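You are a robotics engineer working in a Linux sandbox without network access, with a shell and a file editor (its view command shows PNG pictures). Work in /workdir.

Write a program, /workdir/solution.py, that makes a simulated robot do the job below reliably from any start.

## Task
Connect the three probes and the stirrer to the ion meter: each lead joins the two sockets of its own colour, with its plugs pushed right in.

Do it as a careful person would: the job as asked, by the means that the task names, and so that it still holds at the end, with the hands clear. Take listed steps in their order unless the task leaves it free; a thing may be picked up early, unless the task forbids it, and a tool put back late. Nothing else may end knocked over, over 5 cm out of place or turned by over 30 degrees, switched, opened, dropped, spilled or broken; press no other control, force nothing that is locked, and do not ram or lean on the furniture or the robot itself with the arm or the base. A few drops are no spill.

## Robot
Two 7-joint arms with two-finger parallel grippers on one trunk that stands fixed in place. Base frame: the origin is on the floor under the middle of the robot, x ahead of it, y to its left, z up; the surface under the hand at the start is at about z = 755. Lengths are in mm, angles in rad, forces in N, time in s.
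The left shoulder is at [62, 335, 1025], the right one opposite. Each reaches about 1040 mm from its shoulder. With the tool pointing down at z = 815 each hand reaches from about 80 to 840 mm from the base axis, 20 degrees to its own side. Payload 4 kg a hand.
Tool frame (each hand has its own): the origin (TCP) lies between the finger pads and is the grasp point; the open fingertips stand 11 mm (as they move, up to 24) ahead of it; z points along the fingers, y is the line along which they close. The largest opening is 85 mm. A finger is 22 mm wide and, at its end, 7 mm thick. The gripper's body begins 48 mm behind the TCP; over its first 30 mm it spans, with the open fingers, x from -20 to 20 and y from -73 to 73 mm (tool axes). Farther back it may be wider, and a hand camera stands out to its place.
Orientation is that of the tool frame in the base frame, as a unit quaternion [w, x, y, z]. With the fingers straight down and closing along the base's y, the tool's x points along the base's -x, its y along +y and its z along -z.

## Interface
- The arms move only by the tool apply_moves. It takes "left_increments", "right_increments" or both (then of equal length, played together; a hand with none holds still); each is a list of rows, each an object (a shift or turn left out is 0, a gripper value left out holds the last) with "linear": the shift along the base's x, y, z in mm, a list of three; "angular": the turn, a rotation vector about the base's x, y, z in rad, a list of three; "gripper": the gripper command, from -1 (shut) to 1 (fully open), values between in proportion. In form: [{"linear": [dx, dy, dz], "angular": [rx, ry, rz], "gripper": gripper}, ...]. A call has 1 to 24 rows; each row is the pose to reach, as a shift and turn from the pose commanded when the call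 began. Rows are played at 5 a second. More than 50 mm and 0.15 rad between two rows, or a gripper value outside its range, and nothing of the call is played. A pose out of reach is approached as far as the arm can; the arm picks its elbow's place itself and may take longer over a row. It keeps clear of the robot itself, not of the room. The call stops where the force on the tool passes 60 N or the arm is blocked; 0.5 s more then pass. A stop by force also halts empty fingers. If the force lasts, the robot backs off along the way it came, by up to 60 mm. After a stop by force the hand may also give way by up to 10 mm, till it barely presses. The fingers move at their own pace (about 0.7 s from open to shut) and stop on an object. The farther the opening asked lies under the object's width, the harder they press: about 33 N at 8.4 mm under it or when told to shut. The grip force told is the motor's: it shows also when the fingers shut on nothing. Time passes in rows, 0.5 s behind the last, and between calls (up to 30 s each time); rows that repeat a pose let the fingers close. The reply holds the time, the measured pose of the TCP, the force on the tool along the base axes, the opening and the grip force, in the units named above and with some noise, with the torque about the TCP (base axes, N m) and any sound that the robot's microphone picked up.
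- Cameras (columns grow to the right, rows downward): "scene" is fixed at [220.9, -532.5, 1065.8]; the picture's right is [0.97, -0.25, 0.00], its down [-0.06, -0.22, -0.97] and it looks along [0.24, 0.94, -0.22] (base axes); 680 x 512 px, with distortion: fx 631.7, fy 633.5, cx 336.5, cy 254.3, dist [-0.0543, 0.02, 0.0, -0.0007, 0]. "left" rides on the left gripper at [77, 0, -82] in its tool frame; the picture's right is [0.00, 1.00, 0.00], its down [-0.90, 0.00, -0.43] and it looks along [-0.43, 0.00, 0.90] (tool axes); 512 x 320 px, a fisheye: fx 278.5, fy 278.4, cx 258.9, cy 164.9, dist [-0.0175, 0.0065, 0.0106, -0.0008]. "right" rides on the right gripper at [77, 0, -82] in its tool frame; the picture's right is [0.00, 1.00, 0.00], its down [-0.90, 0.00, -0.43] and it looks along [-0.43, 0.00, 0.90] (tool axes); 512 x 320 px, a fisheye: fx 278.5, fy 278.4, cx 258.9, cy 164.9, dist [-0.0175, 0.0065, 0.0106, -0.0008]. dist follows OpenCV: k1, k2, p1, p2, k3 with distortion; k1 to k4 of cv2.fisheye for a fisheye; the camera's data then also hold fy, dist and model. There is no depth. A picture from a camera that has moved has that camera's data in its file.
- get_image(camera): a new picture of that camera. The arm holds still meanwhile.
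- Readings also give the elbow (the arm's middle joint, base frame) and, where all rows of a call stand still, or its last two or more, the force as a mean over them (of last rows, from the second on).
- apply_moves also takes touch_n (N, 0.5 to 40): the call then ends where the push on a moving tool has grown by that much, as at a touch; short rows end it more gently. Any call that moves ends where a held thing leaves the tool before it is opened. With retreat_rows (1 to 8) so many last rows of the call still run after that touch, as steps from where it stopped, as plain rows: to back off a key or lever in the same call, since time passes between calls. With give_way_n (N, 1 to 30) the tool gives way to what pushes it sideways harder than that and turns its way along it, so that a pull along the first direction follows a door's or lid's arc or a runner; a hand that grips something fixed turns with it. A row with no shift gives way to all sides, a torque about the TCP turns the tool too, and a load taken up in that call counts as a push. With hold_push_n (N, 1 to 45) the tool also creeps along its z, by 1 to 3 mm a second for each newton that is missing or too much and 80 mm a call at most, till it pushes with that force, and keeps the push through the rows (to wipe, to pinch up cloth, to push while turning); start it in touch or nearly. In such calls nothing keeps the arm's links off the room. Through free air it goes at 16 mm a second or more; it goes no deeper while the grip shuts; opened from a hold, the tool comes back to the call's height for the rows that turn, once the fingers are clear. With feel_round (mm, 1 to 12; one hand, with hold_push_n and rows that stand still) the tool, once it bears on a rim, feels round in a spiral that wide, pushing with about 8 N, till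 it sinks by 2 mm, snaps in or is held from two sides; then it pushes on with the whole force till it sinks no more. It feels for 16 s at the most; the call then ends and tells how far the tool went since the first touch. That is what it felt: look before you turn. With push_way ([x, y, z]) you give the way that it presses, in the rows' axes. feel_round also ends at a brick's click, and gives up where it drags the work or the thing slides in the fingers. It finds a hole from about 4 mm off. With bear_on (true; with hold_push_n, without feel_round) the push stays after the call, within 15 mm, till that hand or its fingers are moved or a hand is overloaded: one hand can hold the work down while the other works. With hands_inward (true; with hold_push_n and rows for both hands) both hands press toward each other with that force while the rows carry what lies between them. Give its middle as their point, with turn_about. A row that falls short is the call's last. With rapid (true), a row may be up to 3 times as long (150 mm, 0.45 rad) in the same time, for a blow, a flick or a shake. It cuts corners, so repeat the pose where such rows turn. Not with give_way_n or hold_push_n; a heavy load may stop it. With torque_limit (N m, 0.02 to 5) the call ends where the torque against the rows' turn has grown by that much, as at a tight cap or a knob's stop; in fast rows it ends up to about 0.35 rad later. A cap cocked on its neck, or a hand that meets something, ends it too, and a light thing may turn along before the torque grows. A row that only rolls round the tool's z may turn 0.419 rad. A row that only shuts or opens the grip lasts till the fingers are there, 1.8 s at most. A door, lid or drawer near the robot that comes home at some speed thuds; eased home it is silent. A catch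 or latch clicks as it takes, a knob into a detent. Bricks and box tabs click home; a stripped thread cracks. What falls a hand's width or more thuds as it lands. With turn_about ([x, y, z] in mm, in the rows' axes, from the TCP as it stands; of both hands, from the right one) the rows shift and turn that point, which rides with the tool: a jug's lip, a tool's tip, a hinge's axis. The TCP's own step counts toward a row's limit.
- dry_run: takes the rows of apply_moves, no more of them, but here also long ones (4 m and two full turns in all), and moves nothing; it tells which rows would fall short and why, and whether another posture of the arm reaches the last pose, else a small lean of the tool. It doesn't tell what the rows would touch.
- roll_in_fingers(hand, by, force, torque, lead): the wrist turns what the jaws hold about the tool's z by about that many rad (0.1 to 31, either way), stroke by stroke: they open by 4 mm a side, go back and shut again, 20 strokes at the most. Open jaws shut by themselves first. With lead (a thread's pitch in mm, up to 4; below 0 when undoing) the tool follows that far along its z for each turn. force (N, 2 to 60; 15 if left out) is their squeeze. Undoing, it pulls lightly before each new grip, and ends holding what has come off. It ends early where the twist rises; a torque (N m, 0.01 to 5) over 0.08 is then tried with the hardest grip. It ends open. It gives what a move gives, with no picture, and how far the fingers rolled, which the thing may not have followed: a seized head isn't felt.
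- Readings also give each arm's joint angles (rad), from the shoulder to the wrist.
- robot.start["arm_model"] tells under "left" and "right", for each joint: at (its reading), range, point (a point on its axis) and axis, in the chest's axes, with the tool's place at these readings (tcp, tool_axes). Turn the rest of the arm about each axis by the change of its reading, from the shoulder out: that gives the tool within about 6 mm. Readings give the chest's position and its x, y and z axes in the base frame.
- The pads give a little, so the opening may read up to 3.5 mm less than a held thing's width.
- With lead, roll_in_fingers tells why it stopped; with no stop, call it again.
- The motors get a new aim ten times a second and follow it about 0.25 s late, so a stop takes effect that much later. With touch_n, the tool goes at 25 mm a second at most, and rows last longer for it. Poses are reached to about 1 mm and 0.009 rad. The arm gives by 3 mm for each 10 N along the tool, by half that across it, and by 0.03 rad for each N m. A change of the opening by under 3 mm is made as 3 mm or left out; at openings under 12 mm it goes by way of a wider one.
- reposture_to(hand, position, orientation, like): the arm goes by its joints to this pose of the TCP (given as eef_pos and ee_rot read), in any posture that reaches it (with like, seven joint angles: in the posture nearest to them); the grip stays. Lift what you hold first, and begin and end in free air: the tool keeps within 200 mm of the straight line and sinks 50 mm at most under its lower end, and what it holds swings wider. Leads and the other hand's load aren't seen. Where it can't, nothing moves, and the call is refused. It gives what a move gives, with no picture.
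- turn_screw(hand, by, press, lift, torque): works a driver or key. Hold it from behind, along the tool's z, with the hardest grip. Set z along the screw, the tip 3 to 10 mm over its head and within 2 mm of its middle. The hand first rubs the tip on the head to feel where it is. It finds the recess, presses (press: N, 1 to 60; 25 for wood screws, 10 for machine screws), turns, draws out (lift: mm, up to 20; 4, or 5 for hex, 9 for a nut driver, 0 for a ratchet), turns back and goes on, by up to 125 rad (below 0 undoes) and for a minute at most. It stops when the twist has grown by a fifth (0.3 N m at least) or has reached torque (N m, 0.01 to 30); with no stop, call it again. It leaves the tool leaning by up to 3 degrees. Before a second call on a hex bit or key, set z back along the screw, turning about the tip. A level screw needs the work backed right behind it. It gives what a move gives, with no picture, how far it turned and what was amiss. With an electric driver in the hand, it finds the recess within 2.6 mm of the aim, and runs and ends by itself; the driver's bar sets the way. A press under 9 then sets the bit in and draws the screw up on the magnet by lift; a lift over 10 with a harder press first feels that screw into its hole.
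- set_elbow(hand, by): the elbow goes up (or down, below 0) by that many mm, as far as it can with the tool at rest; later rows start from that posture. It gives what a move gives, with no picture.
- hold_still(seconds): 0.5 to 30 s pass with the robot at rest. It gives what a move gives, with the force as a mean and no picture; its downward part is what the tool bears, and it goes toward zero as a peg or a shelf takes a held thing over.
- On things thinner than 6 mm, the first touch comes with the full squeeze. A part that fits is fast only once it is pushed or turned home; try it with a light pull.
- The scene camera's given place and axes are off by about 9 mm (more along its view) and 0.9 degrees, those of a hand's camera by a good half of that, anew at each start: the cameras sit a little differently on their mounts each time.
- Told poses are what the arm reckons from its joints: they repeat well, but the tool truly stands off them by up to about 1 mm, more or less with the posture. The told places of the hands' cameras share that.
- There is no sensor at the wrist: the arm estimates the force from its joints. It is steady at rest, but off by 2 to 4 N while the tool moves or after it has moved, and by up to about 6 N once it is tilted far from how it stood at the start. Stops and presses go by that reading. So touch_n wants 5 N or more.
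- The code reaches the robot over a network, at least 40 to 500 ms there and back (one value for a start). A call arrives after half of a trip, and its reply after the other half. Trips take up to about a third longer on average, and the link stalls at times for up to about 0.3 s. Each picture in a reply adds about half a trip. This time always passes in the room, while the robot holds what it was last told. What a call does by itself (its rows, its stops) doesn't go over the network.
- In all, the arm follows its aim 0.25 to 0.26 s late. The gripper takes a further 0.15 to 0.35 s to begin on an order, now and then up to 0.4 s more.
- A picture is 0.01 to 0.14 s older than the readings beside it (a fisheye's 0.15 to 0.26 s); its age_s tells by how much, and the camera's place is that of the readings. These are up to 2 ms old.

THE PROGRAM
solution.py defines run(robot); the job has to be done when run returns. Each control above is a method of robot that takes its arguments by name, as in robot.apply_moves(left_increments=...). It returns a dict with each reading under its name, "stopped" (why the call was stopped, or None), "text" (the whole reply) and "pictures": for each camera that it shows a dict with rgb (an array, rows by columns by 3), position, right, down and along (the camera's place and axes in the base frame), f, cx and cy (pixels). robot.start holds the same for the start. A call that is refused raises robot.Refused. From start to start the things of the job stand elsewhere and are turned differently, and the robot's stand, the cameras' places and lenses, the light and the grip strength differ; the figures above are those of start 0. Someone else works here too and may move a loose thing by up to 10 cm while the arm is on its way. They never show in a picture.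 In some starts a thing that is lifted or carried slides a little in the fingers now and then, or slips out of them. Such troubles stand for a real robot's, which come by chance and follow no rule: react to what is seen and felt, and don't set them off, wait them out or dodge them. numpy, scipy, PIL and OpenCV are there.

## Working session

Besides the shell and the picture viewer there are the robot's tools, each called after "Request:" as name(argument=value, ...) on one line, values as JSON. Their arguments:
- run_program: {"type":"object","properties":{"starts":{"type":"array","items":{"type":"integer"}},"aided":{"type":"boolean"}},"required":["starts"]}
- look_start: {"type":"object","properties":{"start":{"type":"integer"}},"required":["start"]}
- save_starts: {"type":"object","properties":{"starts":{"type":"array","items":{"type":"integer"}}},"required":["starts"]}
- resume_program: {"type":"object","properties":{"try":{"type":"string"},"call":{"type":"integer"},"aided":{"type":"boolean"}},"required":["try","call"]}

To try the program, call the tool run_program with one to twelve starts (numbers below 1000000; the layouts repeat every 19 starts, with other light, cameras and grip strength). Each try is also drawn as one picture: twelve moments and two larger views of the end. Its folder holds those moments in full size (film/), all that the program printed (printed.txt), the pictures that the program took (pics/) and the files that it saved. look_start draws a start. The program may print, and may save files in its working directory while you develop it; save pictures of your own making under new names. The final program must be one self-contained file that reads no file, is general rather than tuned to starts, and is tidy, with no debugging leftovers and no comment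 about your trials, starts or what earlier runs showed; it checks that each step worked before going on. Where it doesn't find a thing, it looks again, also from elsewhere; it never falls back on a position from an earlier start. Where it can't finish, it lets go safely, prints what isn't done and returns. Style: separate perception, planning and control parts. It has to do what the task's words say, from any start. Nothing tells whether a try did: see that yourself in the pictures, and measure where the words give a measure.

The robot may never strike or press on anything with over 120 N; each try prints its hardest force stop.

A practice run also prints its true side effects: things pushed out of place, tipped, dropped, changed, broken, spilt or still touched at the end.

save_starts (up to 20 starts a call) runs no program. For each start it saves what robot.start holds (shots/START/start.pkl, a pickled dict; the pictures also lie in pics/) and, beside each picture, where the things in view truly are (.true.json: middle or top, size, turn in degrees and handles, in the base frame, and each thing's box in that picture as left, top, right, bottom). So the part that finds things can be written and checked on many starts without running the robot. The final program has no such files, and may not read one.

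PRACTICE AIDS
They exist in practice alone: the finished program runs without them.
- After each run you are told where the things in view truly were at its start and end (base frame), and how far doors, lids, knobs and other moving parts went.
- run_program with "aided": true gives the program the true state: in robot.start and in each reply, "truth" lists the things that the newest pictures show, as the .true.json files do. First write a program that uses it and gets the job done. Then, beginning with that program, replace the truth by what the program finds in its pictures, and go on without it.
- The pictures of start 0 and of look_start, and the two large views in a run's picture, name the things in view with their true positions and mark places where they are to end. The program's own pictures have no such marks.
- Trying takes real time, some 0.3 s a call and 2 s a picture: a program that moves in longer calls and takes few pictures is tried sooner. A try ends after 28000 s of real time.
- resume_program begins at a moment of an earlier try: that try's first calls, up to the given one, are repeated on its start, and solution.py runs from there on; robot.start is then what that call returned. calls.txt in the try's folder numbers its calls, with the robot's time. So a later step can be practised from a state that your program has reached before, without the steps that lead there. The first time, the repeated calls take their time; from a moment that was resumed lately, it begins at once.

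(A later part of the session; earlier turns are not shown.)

```bash
cd /workdir && python3 final.py && wc -l solution.py && cat src/4_task.py
```

```text
used once: []
attrs never read: set()
1833 lines
1832 solution.py
# ======================================================================
# The job
# ======================================================================

def tool_pose(place, yaw, tilt=0.0, toward=0.0):
    return np.array(place, float), attitude(rad(yaw), rad(tilt), rad(toward))


PARKED = {"left": tool_pose((265, 470, 1110), 90), "right": tool_pose((320, -200, 1090), 150)}
OVERVIEWS = {
    "left": [tool_pose((420, 330, 1080), 140, 25), tool_pose((480, 400, 1090), 140, 35, -10),
             tool_pose((460, 230, 1090), 130, 30), tool_pose((370, 380, 1080), 140, 5)],
    "right": [tool_pose((370, 0, 1070), 180, 22), tool_pose((380, 70, 1060), 180, 38),
              tool_pose((350, -100, 1080), 180, 35), tool_pose((340, 20, 1080), 180, 5)],
}

# Target in the instrument's frame, distance, and in degrees: bearing, slant, roll and depth.
CALIBRATION_VIEWS = {
    "probe stand": [((25, -20, 100), 270, 0, 42, 135, 20), ((0, -40, 34), 190, -10, 40, 155, 25),
                    ((55, 0, 165), 150, -20, 30, 165, 25), ((55, 0, 165), 200, 0, 12, 80, 5),
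                    ((55, 0, 165), 160, 0, 10, 0, 12), ((55, 0, 165), 220, 0, 22, -50, 8),
                    ((0, -40, 34), 170, 0, 20, 0, 3), ((25, -20, 100), 270, -20, 35, 110, 10)],
    "ion meter": [((0, 0, 34), 250, 5, 48, 175, 20), ((0, 0, 34), 230, 25, 42, 115, 5),
                  ((0, 0, 34), 230, -15, 42, 115, 5), ((0, 0, 34), 240, 15, 35, 55, 8),
                  ((0, 0, 34), 160, 0, 21, 0, 4), ((0, 0, 34), 220, 0, 25, -50, 8),
                  ((0, 0, 34), 230, -10, 40, 0, 0), ((0, 0, 34), 230, -25, 38, -90, 5)],
}
PROBE_VIEWS = [((55, 0, 165), 205, 0, 12, 90, 8), ((55, 0, 165), 220, -20, 20, 120, 8),
               ((55, 0, 165), 220, 0, 10, 0, 12)]
INSPECTION_VIEWS = {
    "probe stand": [((25, -20, 110), 320, -10, 40, 160, 20), ((25, -20, 110), 320, -35, 40, 150, 20),
                    ((25, -20, 110), 320, 15, 40, 135, 20), ((25, -20, 110), 330, -20, 35, 110, 10)],
    "ion meter": [((-15, 0, 34), 260, 0, 20, 175, 20), ((-15, 0, 34), 260, 25, 25, 115, 5),
                  ((-15, 0, 34), 280, 0, 12, 0, 8)],
}

# A way to get at a loose plug. Without a grasp, the plug is first to be drawn out by its cord.
Choice = namedtuple("Choice", "delay cost colour arm grasp bench", defaults=[None] * 3)


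class Job:
    def __init__(self, robot):
        self.room, self.link = Room(), Link(robot)
        self.left, self.right = Arm(self.link, "left", self.room), Arm(self.link, "right", self.room)
        self.left.other, self.right.other = self.right, self.left
        self.arm_for = {self.room.meter: self.right, self.room.stand: self.left}
        self.working, self.probes_at, self.pops, self.ghosts, self.edge_checks = None, None, 0, [], 3
        self.tries, self.misses, self.laid = Counter(), Counter(), Counter()

    def inserter(self, instrument, colour):
        """The right hand serves the level sockets if it can, which leaves the left one room to brace."""
        arm = self.left if instrument.sockets[colour].upright else self.right
        return arm if insertion_attitudes(arm.kinematics, self.room, instrument, colour, Hold()) else arm.other

    def take_turn(self, arm):
        """Clears the bench of the other arm."""
        if self.working not in (None, arm):
            self.working.travel(PARKED[self.working.side])
        self.working = arm

    # ---- finding things

    def find(self, arm, wanted):
        """Looks from one place after another until the instruments are found."""
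        if not arm.other.holds_plug:
            self.take_turn(arm)
        missing = list(wanted)
        poses = [pose for pose in OVERVIEWS[arm.side] if gap_between(hand_balls(pose), arm.other.body) > 50]
        for view in arm.views_from(poses, opening=0):
            for instrument in list(missing):
                if instrument.sockets:
                    limits = (380, -250), (850, 600), rad(np.arange(-60, 61, 3))
                else:
                    limits = (380, -350), (800, 100), [0.0]
                place, match = search_instrument(instrument, [view], *limits)
                D(arm.side, instrument.name, place[:2], round(np.degrees(place[2])), round(match, 2))
                if match > 0.7:
                    instrument.pose = place
                    missing.remove(instrument)
            if not missing:
                return
        raise Lost(f"the {missing[0].name} is not to be seen")

    def views_of(self, instrument, plans):
        """Pictures of an instrument from those of the planned places that its arm can get to."""
        self.take_turn(self.arm_for[instrument])
        poses = (viewing_pose(instrument.to_room(target), distance, instrument.pose[2] + rad(toward), *rad(angles))
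                 for target, distance, toward, *angles in plans)
        return self.arm_for[instrument].views_from(pose for pose in poses if self.room.clearance(pose) > 25)

    def calibrate(self, instrument):
        arm = self.arm_for[instrument]
        mount = calibrate(list(islice(self.views_of(instrument, CALIBRATION_VIEWS[instrument.name]), 6)), instrument)
        if mount is None:
            self.find(arm, [instrument])
            raise Setback(f"the {arm.side} camera could not be checked on the {instrument.name}")
        arm.mount, arm.calibrated = mount, True
        D(arm.side, 'mount', mount[:3], np.degrees(mount[3:]), instrument.pose[:2], round(np.degrees(instrument.pose[2]), 1))

    def survey(self):
        """Finds what is not yet known: the instruments, and how the cameras sit on the hands."""
        room = self.room
        for arm, things in ((self.right, (room.meter, room.neighbour)), (self.left, (room.stand,))):
            if any(thing.pose is None for thing in things):
                self.find(arm, [thing for thing in things if thing.pose is None])
        room.fix_bounds()
        for instrument in (room.stand, room.meter):
            if not self.arm_for[instrument].calibrated:
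                self.calibrate(instrument)

    def locate_probes(self):
        """Corrects the stand's pose by the probes' holes, as far as no cord hides them, unless that still holds."""
        stand, shown = self.room.stand, False
        if self.probes_at is not None and np.linalg.norm(self.probes_at - stand.socket("green").place) < 6:
            return
        for view in self.views_of(stand, PROBE_VIEWS):
            if refine_instrument([view], stand, 14, 8.0) - {"red"}:
                self.probes_at = stand.socket("green").place
                return
            shown = shown or follow_instrument(stand, view)
        D('   no probe hole seen', shown)
        if not shown:
            self.find(self.left, [stand])

    def bench_maps(self, arm):
        """Maps of one part of the bench after another, from the arm's own side on."""
        self.take_turn(arm)
        x, y = max(self.room.neighbour.pose[0] - 130, 345), self.room.neighbour.pose[1]
        yaw, shifts = (-np.pi / 2, (50, 190, -60, 320)) if arm is self.right else (np.pi / 2, (560, 420, 640, 280))
        poses = [viewing_pose(np.array([x, y + shift, PLUG_REST_Z]), 310, yaw, 0, 0, rad(12)) for shift in shifts]
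        return (BenchMap(view, self.room.instruments) for view in arm.views_from(poses, opening=70))

    def loose_plugs(self, colour, bench):
        """The plugs of a colour before the instruments, but for those that a close look has failed to find."""
        front, back = self.room.front - 15, max(self.room.meter.pose[0], self.room.stand.pose[0]) + 50
        ghosts = [ghost.place for ghost in self.ghosts if ghost.colour == colour]
        return [plug for plug in bench.plugs(colour)
                if front < plug.place[0] < back and all(np.linalg.norm(plug.place - ghost) > 12 for ghost in ghosts)]

    def choices(self, instrument, colours, bench):
        """The ways to get at the loose plugs that a map allows. The stand is served in order, from right to left."""
        room = self.room
        for rank, colour in enumerate(colours):
            wait = 8 * self.tries[instrument, colour] + 60 * rank * (instrument is room.stand)
            by_cord = 24 + 5 * self.tries["fetch", colour]
            inserter, other_leads = self.inserter(instrument, colour), bench.leads_but(colour)
            yield Choice(wait, by_cord, colour)
            for plug in self.loose_plugs(colour, bench):
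                far_end = 30 * ramp(plug.place[1] - room.meter.pose[1], 130, 230) * (instrument is room.meter)
                delay = wait - urgency(instrument, plug) * (instrument is room.meter and not far_end)
                yield Choice(delay, by_cord, colour)
                for arm in (inserter, inserter.other):
                    grasp, cost = choose_grasp(arm.kinematics, room, plug_grasps(plug), other_leads)
                    cost += far_end + 4 * (arm is not inserter) + 7 * self.misses[arm, instrument, colour]
                    D('  ', colour, arm.side, plug.place[:2], round(np.degrees(plug.yaw)), 'cost %.1f %+.1f' % (cost, delay)) if cost > 8 and arm is inserter and delay < 50 and far_end < 30 else None
                    if grasp is not None:
                        yield Choice(delay, cost, colour, arm, grasp, bench)

    def next_plug(self, instrument, colours):
        """Looks over the bench until an easy plug shows. Gives the best choice, and all the maps."""
        found, maps = [], []
        for bench in self.bench_maps(self.arm_for[instrument]):
            maps.append(bench)
            found += self.choices(instrument, colours, bench)
            found.sort(key=lambda choice: choice.delay + choice.cost)
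            if found[0].grasp is not None and found[0].cost < 14:
                break
        if not found:
            raise Setback(f"the bench before the {instrument.name} cannot be seen")
        return found[0], maps

    # ---- handling a lead

    def close_look(self, arm, grasp, onward):
        """Brings the open hand over a grasp, and maps the bench from there."""
        self.take_turn(arm)
        hover = shifted(grasp.pose, UP * 70 - heading(grasp.yaw) * 15)
        if not arm.kinematics.can_take(hover) or self.room.clearance(hover, 46) < 5:
            hover = shifted(grasp.pose, UP * 50)
        arm.travel(hover, onward=[grasp.pose, *onward])
        return BenchMap(arm.look(opening=46), self.room.instruments)

    def fetch(self, instrument, colour, maps):
        """Draws a plug that is hidden or cannot be taken into the open by its cord."""
        room, arms = self.room, (self.arm_for[instrument], self.arm_for[instrument].other)
        points, other_leads = np.vstack([m.lead(colour) for m in maps]), np.vstack([m.leads_but(colour) for m in maps])
        points = points[points[:, 0] > room.front - 90]
        if len(points) < 200:
            raise Setback(f"the {colour} lead is not to be seen")
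        cord = Cord(colour, points, room.anchor(colour))
        spared = (60 if cord.hidden < 40 else 25) + 35 * (self.tries["fetch", colour] % 4)
        self.tries["fetch", colour] += 1
        grasps = list(cord_grasps(room, cord, spared))
        plans = [(*choose_grasp(arm.kinematics, room, grasps, other_leads), arm) for arm in arms]
        for grasp, _, arm in sorted(plans, key=lambda plan: plan[1] + 3 * (plan[2] is not self.working)):
            way = grasp and drag_poses(arm.kinematics, room, grasp, cord, other_leads)
            if way:
                break
        else:
            raise Setback(f"there is no room to draw on the {colour} cord")
        D('fetch', arm.side, colour, 'end', cord.end[:2], 'len %.0f+%.0f' % (cord.along.max(), cord.hidden), 'pinch', grasp.plug.place[:2], round(np.degrees(grasp.yaw)), 'cost %.1f' % _, 'to', way[1][0])
        points = self.close_look(arm, grasp, way[1:]).lead(colour)
        points = points[np.linalg.norm(points - grasp.plug.place, axis=1) < 22]
        if len(points) < 60:
            raise Setback(f"the {colour} cord is no longer where it was")
        near = Cord(colour, points)
        aside = (near.piece(near.nearest(grasp.plug.place))[0] - grasp.plug.place) @ grasp.pose[1][:, 1]
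        pose = shifted(grasp.pose, grasp.pose[1][:, 1] * aside)
        arm.go(shifted(pose, UP * 40), opening=grasp.opening, touch_n=14)
        arm.touch_down(pose)
        arm.play([shifted(arm.pose, UP * 0.5)])
        arm.grip(0)
        D('   aside %.1f height %.1f' % (aside, arm.place[2] - pose[0][2]), 'opening', arm.reading('opening'))
        try:
            for pose in way:
                arm.play(straight_path(arm.pose, pose, 20.0), touch_n=8)
            D('   drawn to', arm.place, 'F', arm.force, 'opening', arm.reading('opening'))
        finally:
            arm.let_go()

    def pick(self, arm, grasp, onward):
        """Takes a plug from the bench after a close look. Gives how it is held."""
        colour, bench = grasp.plug.colour, self.close_look(arm, grasp, onward)
        plugs = [plug for plug in bench.plugs(colour) if np.linalg.norm(plug.place - grasp.plug.place) < 20]
        if not plugs:
            self.ghosts.append(grasp.plug)
            raise Setback(f"the {colour} plug is no longer where it was")
        grasp, cost = choose_grasp(arm.kinematics, self.room, plug_grasps(plugs[0]), bench.leads_but(colour))
        if cost > 30:
            raise Setback(f"there is no room to take the {colour} plug")
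        D('pick', arm.side, colour, plugs[0].place[:2], round(np.degrees(plugs[0].yaw)), 'tilt/skew', np.degrees([grasp.tilt, grasp.skew]), grasp.offset, 'cost %.1f' % cost, 'HIGH' if grasp.rise else '', T(colour, plugs[0].place))
        arm.go(shifted(grasp.pose, UP * 40), opening=grasp.opening)
        height = arm.touch_down(grasp.pose, beyond=0.0 if grasp.rise else 7.0)
        if height < -1 or not grasp.rise:
            arm.play([shifted(arm.pose, UP * 0.5)])
        opening = arm.grip(0)
        D('   height %.1f' % height, 'opening', opening, 'grip', arm.reading('gripper_force'))
        if opening < 9:
            raise Setback(f"the fingers missed the {colour} plug")
        hold = grasp.hold
        hold.face = hold.face - hold.top * 0.3
        hold.square = hold.square and abs(height) < 2.5 and opening < 13.5
        return hold

    def check_hold(self, arm, view, colour, hold):
        """Corrects the hold by what the camera shows."""
        place, axes = arm.pose_in(view)
        if not arm.holds_plug:
            raise Setback(f"the {colour} plug has left the fingers")
        slid = measure_barrel(view, colour, place + axes @ hold.face, axes @ hold.axis)
        if slid is None:
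            hold.square = False
            raise Setback(f"the {colour} plug lies askew in the fingers")
        hold.face = hold.face + hold.axis * slid
        aside = barrel_shift(view, colour, place + axes @ hold.face, axes @ hold.axis)
        if aside is not None:
            hold.face[1] = np.clip(hold.face[1] + aside @ axes[:, 1], -1.5, 1.5)
        if abs(slid) > 1.5: D('   held: back %.1f side %.1f opening' % ((hold.face - FINGER_CORNER) @ hold.axis, hold.face[1]), arm.reading('opening'), TH(colour, arm, hold))

    def lay_down(self, arm, taker, plug, hold, other_leads):
        """Puts a held plug where it is easy to take again; else back where it lay, or near its other end."""
        room, anchor = self.room, self.room.anchor(plug.colour)
        least_shift = 30 * self.laid[plug.colour, anchor is None]
        self.laid[plug.colour, anchor is None] += 1
        near = room.meter.to_room((-110, 130, GRIP_HEIGHT))
        for spot in (plug, Plug(plug.colour, near, np.pi / 2)):
            pose = free_place(arm.kinematics, taker.kinematics, room, hold, spot, other_leads, min(least_shift, 90))
            try:
                pose = pose or hold.lying(plug.face, plug.yaw)
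                D('lay down at', pose[0], round(np.degrees(bearing(pose[1][:, 0]))))
                arm.travel(shifted(pose, UP * 45), anchor=anchor)
                arm.touch_down(pose)
                arm.grip(30)
                arm.go(shifted(arm.pose, UP * 70))
                return
            except Setback as setback:
                print(setback)
                if not arm.holds_plug:
                    return
        arm.let_go()

    def secure_plugs(self):
        """Before any lead is pulled on, lays the plugs on the left further in that could slip over the bench's edge."""
        room, arm = self.room, self.left
        while self.edge_checks:
            self.edge_checks -= 1
            risks = [(*choose_grasp(arm.kinematics, room, plug_grasps(plug), bench.leads_but(colour)), bench)
                     for bench in islice(self.bench_maps(arm), 1) for colour in COLOURS
                     for plug in self.loose_plugs(colour, bench)
                     if plug.place[0] < room.front + 30 and plug.place[1] > room.meter.pose[1] + 150]
            grasp, cost, bench = min(risks, key=lambda risk: risk[1], default=(None, np.inf, None))
            if risks: D('edge', [(r[0] and (r[0].plug.colour, round(r[0].plug.place[0] - room.front)), round(r[1], 1)) for r in risks])
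            if cost < 20:
                hold = self.pick(arm, grasp, [])
                arm.go(shifted(arm.pose, UP * 55), step=15)
                self.lay_down(arm, arm, grasp.plug, hold, bench.leads_but(grasp.plug.colour))
            else:
                self.edge_checks = 0

    def sight(self, arm, instrument, colour, hold, onward):
        """Makes sure from above, with the plug in the hand, where the instrument is; if need be, from further off."""
        anchor, away = self.room.anchor(colour), 0
        for _ in range(4):
            pose, was = lookout_pose(arm.kinematics, self.room, instrument, hold, anchor, away), instrument.pose
            if pose is None and not away:
                return
            if pose is None or not arm.finds_way(pose, onward, anchor):
                break
            view = arm.look()
            self.check_hold(arm, view, colour, hold)
            shown = len(refine_instrument([view], instrument, 14, 8.0)) > 1 or follow_instrument(instrument, view)
            if not shown or np.linalg.norm(instrument.pose[:2] - was[:2]) > 2: D('   sight moved', instrument.pose[:2] - was[:2], round(np.degrees(instrument.pose[2] - was[2]), 1), shown, away)
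            if shown and np.linalg.norm(instrument.pose[:2] - was[:2]) < 25:
                return
            if away and not shown:
                break
            away = 0 if shown else 85
        raise Lost(f"the {instrument.name} is not where it was")

    def stage(self, arm, instrument, colour, hold):
        """Brings the held plug before its socket. Gives the tool's axes there and the place to brace."""
        axes, brace = plan_insertion(arm, self.room, instrument, colour, hold)
        if axes is None:
            raise Setback(f"the {colour} socket of the {instrument.name} is out of reach")
        stages = staging_poses(arm.kinematics, instrument.socket(colour), hold, axes)
        arm.travel(stages[0], onward=stages[-1:], anchor=self.room.anchor(colour))
        return axes, brace

    @contextmanager
    def braced(self, helper, instrument, pose):
        """Has a hand hold the instrument down, if it can get to a place for that."""
        if pose is None or not helper.finds_way(shifted(pose, UP * 40), onward=[pose]):
            if helper is self.left or pose is not None: D('   NO BRACE', pose is None)
            yield
            return
        helper.play([helper.pose] * 3, opening=0)
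        idle = helper.force
        try:
            if abs(helper.touch_down(pose)) > 7:
                raise Lost(f"the top of the {instrument.name} is not where it was")
            if not helper.bear_down(unit(-UP - 0.3 * heading(instrument.pose[2])), idle):
                raise Setback(f"the {helper.side} hand cannot hold the {instrument.name}")
            D('   brace', instrument.to_own(helper.place + helper.axes @ FINGER_CORNER), 'F', helper.force - idle, 'gap %.0f' % gap_between(helper.body, helper.other.body))
            yield
        finally:
            if (helper.force - idle)[2] < 18: D('   unbrace F', helper.force - idle)
            helper.relax(idle)
            helper.go(shifted(pose, UP * 40))
            helper.travel(PARKED[helper.side])

    def aim(self, arm, instrument, colour, hold):
        """Looks at the held plug and at its socket together."""
        socket, view = instrument.socket(colour), arm.look()
        self.check_hold(arm, view, colour, hold)
        if not hold.fit:
            raise Setback(f"the {colour} plug has slid in the fingers")
        seen = colour in refine_instrument([view], instrument, 6, *((1.0, 3.0) if socket.upright else (2.0, 0.6)))
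        if np.linalg.norm(instrument.socket(colour).place - socket.place) > 1.2: D('   aim', seen, 'moved', instrument.socket(colour).place - socket.place)
        if not (seen or socket.upright and shows_probe(view, socket, colour)):
            raise Lost(f"the {colour} socket of the {instrument.name} is not where it was")

    def insert(self, arm, instrument, colour, hold, axes):
        """Puts the held plug in its socket and lets go of it."""
        insertion = Insertion(arm, instrument.socket(colour), hold, axes)
        insertion.colour = colour  # D(
        if not insertion.run():
            raise Setback(f"the {colour} plug does not go into the {instrument.name}")
        pushed_back = insertion.socket.inward * max(insertion.depth - PIN_LENGTH - 1, 0)
        instrument.pose = instrument.pose + np.r_[pushed_back[:2], 0]
        retreat = retreat_path(arm.kinematics, self.room, arm.pose)
        instrument.plugged.add(colour)
        arm.grip(28)
        arm.play(retreat + retreat[-1:])

    def plug_in(self, arm, instrument, colour, hold, onward):
        """Carries a held plug to its socket and puts it in, trying again for as long as it sits well in the hand."""
        for _ in range(3):
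            try:
                if not instrument.sockets[colour].upright:
                    self.sight(arm, instrument, colour, hold, onward)
                axes, brace = self.stage(arm, instrument, colour, hold)
                with self.braced(arm.other, instrument, brace):
                    self.aim(arm, instrument, colour, hold)
                    self.insert(arm, instrument, colour, hold, axes)
                return
            except Lost as lost:
                print(lost)
                try:
                    self.find(arm.other, [instrument])
                finally:
                    arm.other.travel(PARKED[arm.other.side])
                if instrument.sockets[colour].upright:
                    break
            except Setback as setback:
                if colour in instrument.plugged or not (arm.holds_plug and hold.fit):
                    raise
                print(setback)
        raise Setback(f"the {colour} plug is to be taken anew")

    def transfer(self, instrument, arm, grasp, bench):
        """Takes a plug and puts it in its socket, or where that will be easier."""
        colour, inserter = grasp.plug.colour, self.inserter(instrument, grasp.plug.colour)

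        def seated(hold):
            if arm is not inserter or not hold.fit:
                return []
            attitudes = insertion_attitudes(arm.kinematics, self.room, instrument, colour, hold)
            return [hold.before(instrument.socket(colour), axes, 0) for _, axes in attitudes[:1]]

        self.misses[arm, instrument, colour] += 1
        if instrument.sockets[colour].upright and arm is inserter:
            self.locate_probes()
        hold = self.pick(arm, grasp, seated(grasp.hold))
        try:
            arm.go(shifted(arm.pose, UP * 55), step=15)
            if not arm.holds_plug:
                raise Setback(f"the {colour} plug has left the fingers")
            if hold.square:
                self.check_hold(arm, arm.look(), colour, hold)
            if seated(hold):
                self.misses[arm, instrument, colour] -= 1
                self.plug_in(arm, instrument, colour, hold, seated(hold))
            else:
                self.misses[arm, instrument, colour] -= 0.7 * (arm is inserter)
                self.tries[instrument, colour] -= 0.8
        finally:
            if arm.holds_plug:
                self.lay_down(arm, inserter, grasp.plug, hold, bench.leads_but(colour))

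    def connect(self, instrument, colours):
        """Takes the next step toward filling the instrument's sockets of these colours."""
        choice, maps = self.next_plug(instrument, colours)
        self.tries[instrument, choice.colour] += 1
        if choice.grasp is not None:
            self.transfer(instrument, choice.arm, choice.grasp, choice.bench)
        else:
            for arm in (self.left, self.right):
                self.misses[arm, instrument, choice.colour] /= 2
            self.fetch(instrument, choice.colour, maps)
            self.tries[instrument, choice.colour] -= 0.7

    # ---- the whole job

    def inspect(self):
        """After a plug was heard to pop out, looks which one it is and strikes it from the record."""
        pops, shown = self.link.count("pop"), {}
        for instrument in (self.room.stand, self.room.meter):
            views = list(self.views_of(instrument, INSPECTION_VIEWS[instrument.name])) if instrument.plugged else []
            for colour in instrument.plugged if views else ():
                shown[instrument, colour] = max(shows_plug(view, instrument.socket(colour), colour) for view in views)
        D('inspect', [(i.name, c, round(v, 2)) for (i, c), v in shown.items()])
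        for instrument, colour in sorted(shown, key=shown.get)[:pops - self.pops]:
            if shown[instrument, colour] < 0.7:
                print(f"the {colour} plug has come out of the {instrument.name}")
                instrument.plugged.discard(colour)
        self.pops = pops

    def open_sockets(self):
        room = self.room
        for instrument, order in ((room.meter, COLOURS), (room.stand, COLOURS[::-1])):
            colours = [colour for colour in order if colour not in instrument.plugged]
            if colours:
                yield instrument, colours

    def recover(self, look_anew):
        """Frees the working hand, and may look for the instruments anew."""
        arm, self.probes_at = self.working, None
        try:
            if arm.reading("opening") < 26:
                arm.grip(28)
            if arm.place[2] < BENCH_Z + 90:
                arm.go(shifted(arm.pose, UP * 60), touch_n=15)
            if look_anew:
                for instrument, arm in self.arm_for.items():
                    self.find(arm, [instrument])
        except Setback as setback:
            print(setback)

    def withdraw(self):
        """Takes both hands away from the work."""
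        for arm in (self.left, self.right):
            try:
                if not arm.finds_way(PARKED[arm.side]):
                    arm.go(shifted(arm.pose, UP * max(PARKED[arm.side][0][2] - arm.place[2], 0)), touch_n=15)
            except Setback as setback:
                print(setback)

    def run(self):
        setbacks = 0
        for _ in range(40):
            try:
                self.survey()
                self.secure_plugs()
                if self.link.count("pop") > self.pops:
                    self.inspect()
                if not any(self.open_sockets()):
                    break
                self.connect(*next(self.open_sockets()))
            except (Setback, ValueError) as setback:
                print(setback)
                if not isinstance(setback, Setback): D(_tb.format_exc())
                if setback.__context__: D('  after:', setback.__context__)
                setbacks += 1
                self.recover(look_anew=isinstance(setback, Lost) or setbacks % 3 == 0)
                if setbacks >= 14: break  # D(
        self.withdraw()
        for instrument, colours in self.open_sockets():
            print(f"Not done: no plug in the {instrument.name}'s socket of colour {', '.join(colours)}.")
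        D('DONE', self.room.meter.plugged, self.room.stand.plugged, self.link.sounds)


def run(robot):
    Job(robot).run()
```

```bash
cd /workdir && sed -n 1,520p solution.py
```

```text
"""Connects three probes and a stirrer to an ion meter with four coloured leads.

Lengths are in mm, forces in N and angles in rad, all in the robot's base frame.
"""
from collections import Counter, namedtuple
from contextlib import contextmanager
from itertools import islice, product, takewhile

import cv2
import numpy as np
from scipy.optimize import least_squares
from scipy.sparse.csgraph import connected_components, dijkstra
from scipy.spatial.distance import cdist
from scipy.spatial.transform import Rotation

rad = np.radians
UP = np.array([0.0, 0.0, 1.0])
BENCH_Z = 755.0
COLOURS = ("blue", "green", "yellow", "red")

# A plug, from its tip: steel pin, coloured barrel, black sleeve, cord.
PIN_LENGTH = 9.0
BARREL_LENGTH = 26.5
BARREL_RADIUS = 7.0
SLEEVE_LENGTH = 10.0
GRIP_HEIGHT = 6.0
PLUG_REST_Z = BENCH_Z + GRIP_HEIGHT
CORD_LENGTH = 450.0
CORD_THICKNESS = 4.4

# The hand camera's place in the tool frame.
CAMERA_AT = np.array([77.0, 0.0, -82.0])


def unit(v):
    v = np.asarray(v, float)
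    return v / (np.linalg.norm(v) + 1e-12)


def heading(angle):
    return np.array([np.cos(angle), np.sin(angle), 0.0])


def bearing(v):
    return float(np.arctan2(v[1], v[0]))


def turn(vector):
    return cv2.Rodrigues(np.asarray(vector, float))[0]


def turn_between(start, end):
    return Rotation.from_matrix(end @ start.T).as_rotvec()


def ramp(value, low, high):
    return np.clip((value - low) / (high - low), 0.0, 1.0)


# ======================================================================
# Perception
# ======================================================================

HUES = {"red": (5, 22), "yellow": (46, 20), "green": (130, 34), "teal": (185, 22), "blue": (218, 22)}


class View:
    """One fisheye picture, with the correction of its camera's mount."""

    def __init__(self, picture, mount):
        u, _, vt = np.linalg.svd([picture["right"], picture["down"], picture["along"]])
        self.told_axes = u @ vt
        self.told_place = np.array(picture["position"], float)
        self.focal = np.array([picture["f"], picture["fy"]])
        self.centre = np.array([picture["cx"], picture["cy"]])
        self.dist = np.array(picture["dist"], float)
        self.rgb = np.asarray(picture["rgb"], np.float32) / 255.0
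        self.hsv = cv2.cvtColor(cv2.GaussianBlur(self.rgb, (0, 0), 0.7), cv2.COLOR_RGB2HSV)
        self.layers = {}
        self.set_mount(mount)

    def set_mount(self, mount):
        self.place = self.told_place + self.told_axes.T @ mount[:3]
        self.axes = turn(mount[3:]).T @ self.told_axes

    def project(self, points):
        q = (np.asarray(points, float) - self.place) @ self.axes.T
        r = np.hypot(q[..., 0], q[..., 1]) + 1e-9
        angle = np.minimum(np.arctan2(r, q[..., 2]), 1.5)
        bent = angle * np.polyval(np.r_[self.dist[::-1], 1.0], angle**2)
        return q[..., :2] * (bent / r)[..., None] * self.focal + self.centre

    def layer(self, name):
        """How well each pixel shows that colour, from 0 to 1."""
        if name not in self.layers:
            _, saturation, value = cv2.split(self.hsv)
            if name == "value":
                layer = value
            elif name == "white":
                layer = ramp(value, 0.22, 0.38) * ramp(-saturation, -0.45, -0.3)
            else:
                layer = ramp(self.chroma(name), 0.07, 0.15) * ramp(saturation, 0.2, 0.35)
            self.layers[name] = layer.astype(np.float32)
        return self.layers[name]

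    def chroma(self, colour):
        """How much of that hue each pixel holds; gloss and blur leave this in proportion."""
        hue, saturation, value = cv2.split(self.hsv)
        middle, spread = HUES[colour]
        off = np.abs((hue - middle + 180) % 360 - 180)
        return ramp(spread - off, -4, 4) * ramp(saturation, 0.1, 0.18) * saturation * value

    def cover(self, instruments):
        """A picture that is 0 where the instruments stand, and 1 elsewhere."""
        clear = np.ones(self.rgb.shape[:2], np.float32)
        shares = np.linspace(0, 1, 12)[:, None, None, None]
        for corners in (corners for instrument in instruments for corners in instrument.corners(margin=3.0)):
            points = (corners[:, None] * shares + corners[None] * (1 - shares)).reshape(-1, 3)
            points = points[(points - self.place) @ self.axes[2] > 0.35 * np.linalg.norm(points - self.place, axis=1)]
            if len(points) > 2:
                cv2.fillConvexPoly(clear, cv2.convexHull(self.project(points).astype(np.int32)), 0.0)
        return clear

    def sample(self, image, points, outside=0.0):
        """What an image holds at a two-dimensional array of points in the room."""
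        pixels = self.project(points).astype(np.float32)
        return cv2.remap(image, pixels[..., 0], pixels[..., 1], cv2.INTER_LINEAR, borderValue=outside)


class Socket:
    def __init__(self, place, inward, radius):
        self.place = np.array(place, float)
        self.inward = np.array(inward, float)
        self.radius = radius
        self.upright = self.inward[2] < -0.5


class Instrument:
    """A rigid thing with sockets. Its own x runs from its front inward, z up from the bench."""

    def __init__(self, name, sockets, marks, boxes, keys=(), bare_spots=()):
        self.name, self.sockets, self.marks, self.boxes = name, sockets, marks, boxes
        self.keys, self.bare_spots = keys, bare_spots
        self.pose = None
        self.plugged = set()

    def to_room(self, points, pose=None):
        x, y, yaw = self.pose if pose is None else pose
        return np.asarray(points, float) @ turn(UP * yaw).T + [x, y, BENCH_Z]

    def to_own(self, points):
        x, y, yaw = self.pose
        return (np.asarray(points, float) - [x, y, BENCH_Z]) @ turn(UP * yaw)

    def all_boxes(self, stub):
        """Its own boxes, and one of that length for each plug in it."""
        boxes = list(self.boxes)
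        for colour in self.plugged:
            socket = self.sockets[colour]
            ends = socket.place, socket.place - socket.inward * stub
            across = BARREL_RADIUS * (1 - np.abs(socket.inward))
            boxes.append((np.min(ends, axis=0) - across, np.max(ends, axis=0) + across))
        return boxes

    def corners(self, margin):
        return [self.to_room([(x, y, z) for x in (low[0] - margin, high[0] + margin)
                              for y in (low[1] - margin, high[1] + margin) for z in (low[2], high[2])])
                for low, high in self.all_boxes(stub=BARREL_LENGTH)]

    def socket(self, colour):
        own = self.sockets[colour]
        return Socket(self.to_room(own.place), turn(UP * self.pose[2]) @ own.inward, own.radius)


def ion_meter():
    sockets = {c: Socket((0, 69 - 46 * i, 34), (1, 0, 0), 13.0) for i, c in enumerate(COLOURS)}
    marks = [(c, s.place + (0, side, 0)) for c, s in sockets.items() for side in (-8, 8)]
    body = [("white", (0, y, 34)) for y in (-92, -46, 0, 46, 92)]
    body += [("white", (8, y, 79)) for y in (-90, -30, 30, 90)]
    keys = [np.array([27.5, y, 79.0]) for y in (69, 23, -23, -69)]
    bare_spots = [(160, y, 79) for y in (69, 46, 23, 0, -23, -46, -69)]
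    return Instrument("ion meter", sockets, (marks, body), [((0, -105, 0), (172, 105, 79))], keys, bare_spots)


def probe_stand():
    sockets = {c: Socket((55, 40 - 40 * i, 165), (0, 0, -1), 8.8) for i, c in enumerate(COLOURS[:3])}
    marks = [(c, s.place - (0, 0, down)) for c, s in sockets.items() for down in (8, 24)]
    sockets["red"] = Socket((0, -40, 34), (1, 0, 0), 13.0)
    marks += [("red", (0, y, 34)) for y in (-48, -32)]
    body = [("teal", (0, y, 34)) for y in (-64, -16, 66)]
    body += [("teal", (14, y, 65)) for y in (-64, -20, 20, 64)]
    boxes = [((0, -75, 0), (162, 75, 65)), ((43, -56, 65), (67, 56, 165)), ((67, -12, 65), (152, 12, 130)),
             ((134, -6, 130), (146, 6, 162))]
    bare_spots = [(105, 0, 130), (125, 50, 65), (125, -50, 65)]
    return Instrument("probe stand", sockets, (marks, body), boxes, bare_spots=bare_spots)


def chromatograph():
    """The tall neighbour of the meter, known by the red switch near its front left corner."""
    switch = [("red", (-3, -25, z)) for z in (48, 54, 60)]
    front = [("white", (0, y, z)) for y, z in ((-7, 54), (-45, 54), (-25, 85), (-25, 24), (-70, 40), (-120, 40))]
    boxes = [((-4, -420, 0), (480, 0, 700)), ((-44, -200, 215), (0, -30, 265))]
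    return Instrument("chromatograph", {}, (switch, front), boxes)


def level_grid(low, high, z, step):
    """Points on a level plane: rows run along x, columns along y."""
    x, y = np.meshgrid(np.arange(low[0], high[0], step), np.arange(low[1], high[1], step), indexing="ij")
    return np.dstack([x, y, np.full(x.shape, float(z))])


def search_instrument(instrument, views, low, high, yaws, step=3.0):
    """The pose within the limits at which the marks match best, and how well (0 to 1)."""
    pad = int(150 / step)
    low, high = np.asarray(low, float), np.asarray(high, float)
    maps = {}
    for name, z in {(name, place[2]) for group in instrument.marks for name, place in group}:
        grid = level_grid(low - pad * step, high + pad * step, BENCH_Z + z, step)
        seen = np.max([view.sample(view.layer(name), grid) for view in views], axis=0)
        maps[name, z] = cv2.GaussianBlur(seen, (0, 0), 2.5 / step)
    rows, columns = np.array(grid.shape[:2]) - 2 * pad
    best_match, best_pose = -1.0, None
    for yaw in yaws:
        match = 1.0
        for group in instrument.marks:
            total = np.zeros((rows, columns), np.float32)
            for name, place in group:
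                i, j = pad + np.rint((turn(UP * yaw) @ place)[:2] / step).astype(int)
                total += maps[name, place[2]][i:i + rows, j:j + columns]
            match = match * total / len(group)
        cell = np.unravel_index(np.argmax(match), match.shape)
        if match[cell] > best_match:
            best_match, best_pose = float(match[cell]), np.r_[low + np.array(cell) * step, yaw]
    return best_pose, best_match


def follow_instrument(instrument, view):
    """Whether the view shows the instrument. If it stands elsewhere now, its pose is renewed."""
    place, yaw = instrument.pose[:2], instrument.pose[2]
    _, staying = search_instrument(instrument, [view], place - 6, place + 7, [yaw])
    if staying < 0.6:
        pose, match = search_instrument(instrument, [view], place - 135, place + 136, yaw + rad(np.arange(-45, 46, 3)))
        if match > max(0.65, 1.6 * staying):
            instrument.pose = pose
            return True
    return staying > 0.45


def socket_plane(socket, reach, step):
    """A square of points round a socket in the plane of its rim."""
    across = unit(np.cross(socket.inward, [0.0, 1.0, 0.0]))
    offsets = np.arange(-reach, reach + step / 2, step)
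    return socket.place + offsets[:, None, None] * across + offsets[None, :, None] * np.cross(socket.inward, across)


def ring_kernel(inner, outer, step):
    offsets = np.arange(-12, 12 + step / 2, step)
    radius = np.hypot(*np.meshgrid(offsets, offsets))
    kernel = ((radius >= inner) & (radius <= outer)).astype(np.float32)
    return kernel / kernel.sum()


def find_hole(view, socket, colour, reach):
    """The pixel of an empty socket's hole within reach of where it is expected, or None."""
    sight = socket.place - view.place
    if unit(sight) @ socket.inward < 0.2 or unit(sight) @ socket.inward / np.linalg.norm(sight) < 1 / 650:
        return None
    step = 0.4
    plane = socket_plane(socket, reach + 12, step)
    value, coloured = view.sample(view.layer("value"), plane), view.sample(view.layer(colour), plane)
    ring = ring_kernel(5.2, socket.radius - 2.0, step)
    around = cv2.filter2D(value, -1, ring)
    darkness = 1 - cv2.filter2D(value, -1, ring_kernel(0, 1.8, step)) / (around + 0.02)
    ringed = cv2.filter2D(coloured, -1, ring)
    match = (darkness * ramp(ringed, 0.7, 0.95))[30:-30, 30:-30]
    if match.max() < 0.22:
        return None
    cell = np.array(np.unravel_index(np.argmax(match), match.shape)) + 30
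    level = 0.88 * around[tuple(cell)]
    cells = np.moveaxis(np.indices(value.shape), 0, -1)
    for _ in range(3):
        weights = np.maximum(level - value, 0) * ramp(-np.linalg.norm(cells - cell, axis=2) * step, -5.2, -4.2)
        cell = np.tensordot(weights, cells, 2) / (weights.sum() + 1e-9)
    return view.project(plane[0, 0] + cell[0] * (plane[1, 0] - plane[0, 0]) + cell[1] * (plane[0, 1] - plane[0, 0]))


def shows_probe(view, socket, colour):
    """Whether a view from the side has a probe's coloured cap where it is expected."""
    return view.sample(view.layer(colour), socket.place + np.outer([6, 12, 18], socket.inward)[None]).mean() > 0.6


def shows_plug(view, socket, colour):
    """How well a view shows a plug that is right in: its barrel before the socket, and its black sleeve behind that."""
    across = unit(np.cross(socket.place - view.place, socket.inward))
    lines = socket.place + np.arange(-4, 5)[:, None, None] * across - np.arange(16, 35)[:, None] * socket.inward
    coloured = view.sample(view.layer(colour), lines)
    return float(coloured[:, :8].mean(axis=1).max() - coloured[:, -4:].mean())


def find_key(view, instrument, place):
    """The pixel of the middle of one of the meter's keys, or None unless it shows whole."""
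    middle = place
    for _ in range(4):
        patch = level_grid(middle[:2] - (14, 22), middle[:2] + (14.5, 22.5), place[2], 1.0)
        teal = cv2.morphologyEx(view.sample(view.layer("teal"), instrument.to_room(patch)), cv2.MORPH_CLOSE, disc(4))
        if teal.sum() < 300:
            return None
        middle = np.tensordot(teal, patch, 2) / teal.sum()
    return view.project(instrument.to_room(middle)) if 620 < teal.sum() < 880 else None


class Sighting:
    """A named place on an instrument, the pixel at which a view shows it, and how sure that is in mm."""

    def __init__(self, view, name, place, pixel, spread):
        self.view, self.name, self.place, self.pixel, self.spread = view, name, place, pixel, spread

    def miss(self, instrument, pose, lift):
        """How far the line of sight passes the place on an instrument in that pose, in spreads."""
        place = instrument.to_room(self.place, pose) + UP * lift
        angles = (self.view.project(place) - self.pixel) / self.view.focal
        return angles * np.linalg.norm(place - self.view.place) / self.spread


def sightings(views, instrument, reach):
    """The empty sockets and the keys that the views show."""
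    found = []
    for view in views:
        for colour, socket in instrument.sockets.items():
            if colour not in instrument.plugged:
                pixel = find_hole(view, instrument.socket(colour), colour, reach)
                found.append(Sighting(view, colour, socket.place, pixel, 0.3))
        for number, place in enumerate(instrument.keys if reach < 20 else ()):
            found.append(Sighting(view, number, place, find_key(view, instrument, place), 1.2))
    return [sighting for sighting in found if sighting.pixel is not None]


def misses(seen, instrument, pose, lift):
    return np.concatenate([sighting.miss(instrument, pose, lift) for sighting in seen])


def calibrate(views, instrument):
    """Fits the camera's mount and the instrument's pose to the views. Gives the mount, or None."""
    unknowns = np.r_[np.zeros(7), instrument.pose]

    def errors(x):
        for view in views:
            view.set_mount(x[:6])
        return np.r_[misses(seen, instrument, x[7:], x[6]), x[:3] / 5, x[3:6] / 0.007, x[6] / 0.7]

    for reach in (35, 12):
        seen = sightings(views, instrument, reach)
        if len({id(sighting.view) for sighting in seen}) < 4:
            return None
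        unknowns = least_squares(errors, unknowns, loss="soft_l1", x_scale="jac").x
        worst = np.percentile(np.abs(errors(unknowns)), 80)
        instrument.pose = unknowns[7:]
    return unknowns[:6] if worst < 3 else None


def refine_instrument(views, instrument, reach, trust, height_trust=0.6):
    """Corrects the pose by the holes and keys in the views. Gives the names of those that were seen.

    Trust is how far off the pose is expected to be.
    """
    seen = sightings(views, instrument, reach)
    if not seen:
        return set()
    spread = np.array([trust, trust, trust / 120])

    def errors(x):
        return np.r_[misses(seen, instrument, x[:3], x[3]), (x[:3] - instrument.pose) / spread, x[3] / height_trust]

    fit = least_squares(errors, np.r_[instrument.pose, 0.0], x_scale="jac")
    if np.abs(fit.fun[:-4]).max() > 7:
        return set()
    instrument.pose = fit.x[:3]
    return {sighting.name for sighting in seen}


class Plug:
    """A plug on the bench: the middle of its barrel and the bearing of its pin."""

    def __init__(self, colour, place, yaw):
        self.colour, self.place, self.yaw = colour, place, yaw

    @property
    def face(self):
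        return self.place + heading(self.yaw) * BARREL_LENGTH / 2


class BenchMap:
    """The leads as one view shows them, laid out on the bench in cells of a millimetre."""

    def __init__(self, view, instruments):
        reach = 1.3 * (view.place[2] - PLUG_REST_Z)
        self.view, self.low = view, np.floor(view.place[:2] - reach)
        grid = level_grid(self.low, self.low + 2 * reach, PLUG_REST_Z, 1.0)
        steep = np.linalg.norm(grid[..., :2] - view.place[:2], axis=2) < reach
        clear = view.cover(instruments)
        chroma = view.sample(np.dstack([view.chroma(c) * clear for c in COLOURS]), grid) * steep[..., None]
        glossy = view.sample(view.layer("value"), grid) > 0.8
        self.solid, self.vivid = {}, {}
        for colour, layer in zip(COLOURS, cv2.split(chroma)):
            peak = cv2.dilate(layer, disc(9))
            washed_out = glossy & (cv2.morphologyEx(layer, cv2.MORPH_CLOSE, disc(6)) > 0.18 * peak) & (peak > 0.25)
            self.solid[colour] = ((layer > 0.42 * peak) & (peak > 0.13) | washed_out).astype(np.uint8)
            self.vivid[colour] = layer > max(0.17, 0.45 * np.percentile(view.chroma(colour), 99.95))

    def plugs(self, colour):
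        solid = cv2.morphologyEx(self.solid[colour], cv2.MORPH_CLOSE, disc(2))
        count, labels = cv2.connectedComponents(cv2.morphologyEx(solid, cv2.MORPH_OPEN, disc(4)))
        found = [self.plug_from(colour, np.argwhere(labels == k)) for k in range(1, count)]
        return [plug for plug in found if plug is not None]

    def plug_from(self, colour, cells):
        """The plug whose barrel covers these cells, or None if they have another shape or are a mere reflection."""
        place = np.r_[self.low + cells.mean(axis=0), PLUG_REST_Z]
        stretch = BARREL_RADIUS * (place - self.view.place)[:2] / (self.view.place[2] - PLUG_REST_Z)
        variances, directions = np.linalg.eigh(np.cov(cells.T) - np.outer(stretch, stretch) / 3.5)
        width, length = np.sqrt(12 * np.maximum(variances, 0))
        if not (9 < width < 19 and 20 < length < 34 and self.vivid[colour][tuple(cells.T)].any()):
            return None
        axis = np.r_[directions[:, 1], 0.0]
        along, across = np.meshgrid(np.arange(-44.0, 45), np.arange(-9.0, 10), indexing="ij")
        strip = place + along[..., None] * axis + across[..., None] * np.cross(UP, axis)
        cord = self.view.sample(self.view.layer(colour), strip).max(axis=1)
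        light = self.view.sample(self.view.layer("value"), strip)[:, 7:12].mean(axis=1)
        ahead, behind = light[61:66].mean(), light[23:28].mean()
        lean = (ahead - behind) / (ahead + behind + 0.05) + 0.5 * (cord[:14].mean() - cord[-14:].mean())
        if abs(lean) < 0.2:
            return None
        return Plug(colour, place, bearing(axis * np.sign(lean)))

    def lead(self, colour):
        """Points on top of a lead, one for each square millimetre that it covers."""
        cells = np.argwhere(self.solid[colour])
        barrels = cv2.morphologyEx(self.solid[colour], cv2.MORPH_OPEN, disc(4))[tuple(cells.T)]
        points = [np.c_[cells + self.low, BENCH_Z + np.where(barrels, 2 * GRIP_HEIGHT, CORD_THICKNESS)]]
        pin_and_sleeve = np.array([(end * x, y, 3) for end in (1, -1) for x in range(14, 23) for y in range(-2, 3)])
        return np.vstack(points + [plug.place + pin_and_sleeve @ turn(UP * plug.yaw).T for plug in self.plugs(colour)])

    def leads_but(self, colour):
        return np.vstack([self.lead(other) for other in COLOURS if other != colour])


class Cord:
    """The longest stretch of a lead among some points, measured from its anchor or else from its left end."""

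    def __init__(self, colour, points, anchor=None):
        self.colour, self.anchor = colour, anchor
        points, counts = np.unique(np.rint(points[:, :2] / 3) * 3, axis=0, return_counts=True)
        links = cdist(points, points)
        links[links > 30] = 0
        _, parts = connected_components(links)
        gaps = points[:, 1].max() - points[:, 1] if anchor is None else np.linalg.norm(points - anchor[:2], axis=1)
        gaps[parts != np.argmax(np.bincount(parts))] = np.inf
        along = dijkstra(links, indices=np.argmin(gaps)) + gaps.min()
        shown = np.isfinite(along)
        self.points, self.along = np.c_[points[shown], np.full(shown.sum(), PLUG_REST_Z)], along[shown]
        self.seen_twice = counts[shown] > 11
        self.end = self.points[np.argmax(self.along)]
        self.hidden = 0.0 if anchor is None else float(np.clip(CORD_LENGTH - self.along.max(), 0, 150))

    def nearest(self, place):
        return np.argmin(np.linalg.norm(self.points - place, axis=1))

    def piece(self, index):
        """The middle and the bearing of the cord round one of its points, and how well the views agree there."""
        near = np.linalg.norm(self.points - self.points[index], axis=1) < 11
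        middle = self.points[near].mean(axis=0)
        return middle, bearing(np.linalg.svd(self.points[near] - middle)[2][0]), self.seen_twice[near].mean()


def disc(radius):
    return cv2.getStructuringElement(cv2.MORPH_ELLIPSE, (2 * radius + 1, 2 * radius + 1))


def measure_barrel(view, colour, face, axis):
    """How far a barrel's face lies beyond the given place along its axis; or None if it is not there.

    Only the plug's own middle line counts, so the colour of what is behind it does not matter.
    """
    step = 0.25
    along, side = np.arange(-56, 26, step), np.arange(-1.5, 1.6, step)
    across = unit(np.cross(face - view.place, axis))
    strip = face + np.cross(across, axis) * 5.0 + along[:, None, None] * axis + side[:, None] * across
    chroma, value = (view.sample(layer, strip).mean(axis=1) for layer in (view.chroma(colour), view.layer("value")))
    coloured = ramp(chroma / (value + 0.08), 0.1, 0.3)
    sleeve, barrel, pin = (np.ones(int(length / step)) for length in (7, BARREL_LENGTH + 1.5, 6))
    match = np.correlate(coloured, np.r_[-sleeve, barrel, -pin]) / len(barrel)
    best = np.flatnonzero(match > match.max() - 0.006)
    return along[len(sleeve) + len(barrel)] + best.mean() * step if match.max() > 0.6 else None


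def barrel_shift(view, colour, face, axis):
    """How far aside of the given line the front of a barrel shows, or None if its outline is unclear."""
    step = 0.25
    across = unit(np.cross(face - view.place, axis))
    along, side = np.arange(-4.5, -1.2, step), np.arange(-10, 10 + step / 2, step)
    strip = face + along[:, None, None] * axis + side[:, None] * across
    band = np.median(view.sample(view.chroma(colour), strip), axis=0)
    covered = np.clip(band / (np.median(band[np.abs(side) < 6]) + 1e-3) * 4 - 0.6, 0, 1)
    return covered @ side / covered.sum() * across if 11 < covered.sum() * step < 17.5 else None
# ======================================================================
# Planning
# ======================================================================

def attitude(yaw, tilt=0.0, toward=None):
    """The tool's axes when its x heads at yaw and its fingers then lean toward a heading."""
    x = heading(yaw)
    hinge = np.cross(heading(yaw if toward is None else toward), UP)
    return turn(hinge * tilt) @ np.column_stack([x, np.cross(-UP, x), -UP])


def shifted(pose, shift):
    return pose[0] + shift, pose[1]


def straight_path(start, end, step):
```

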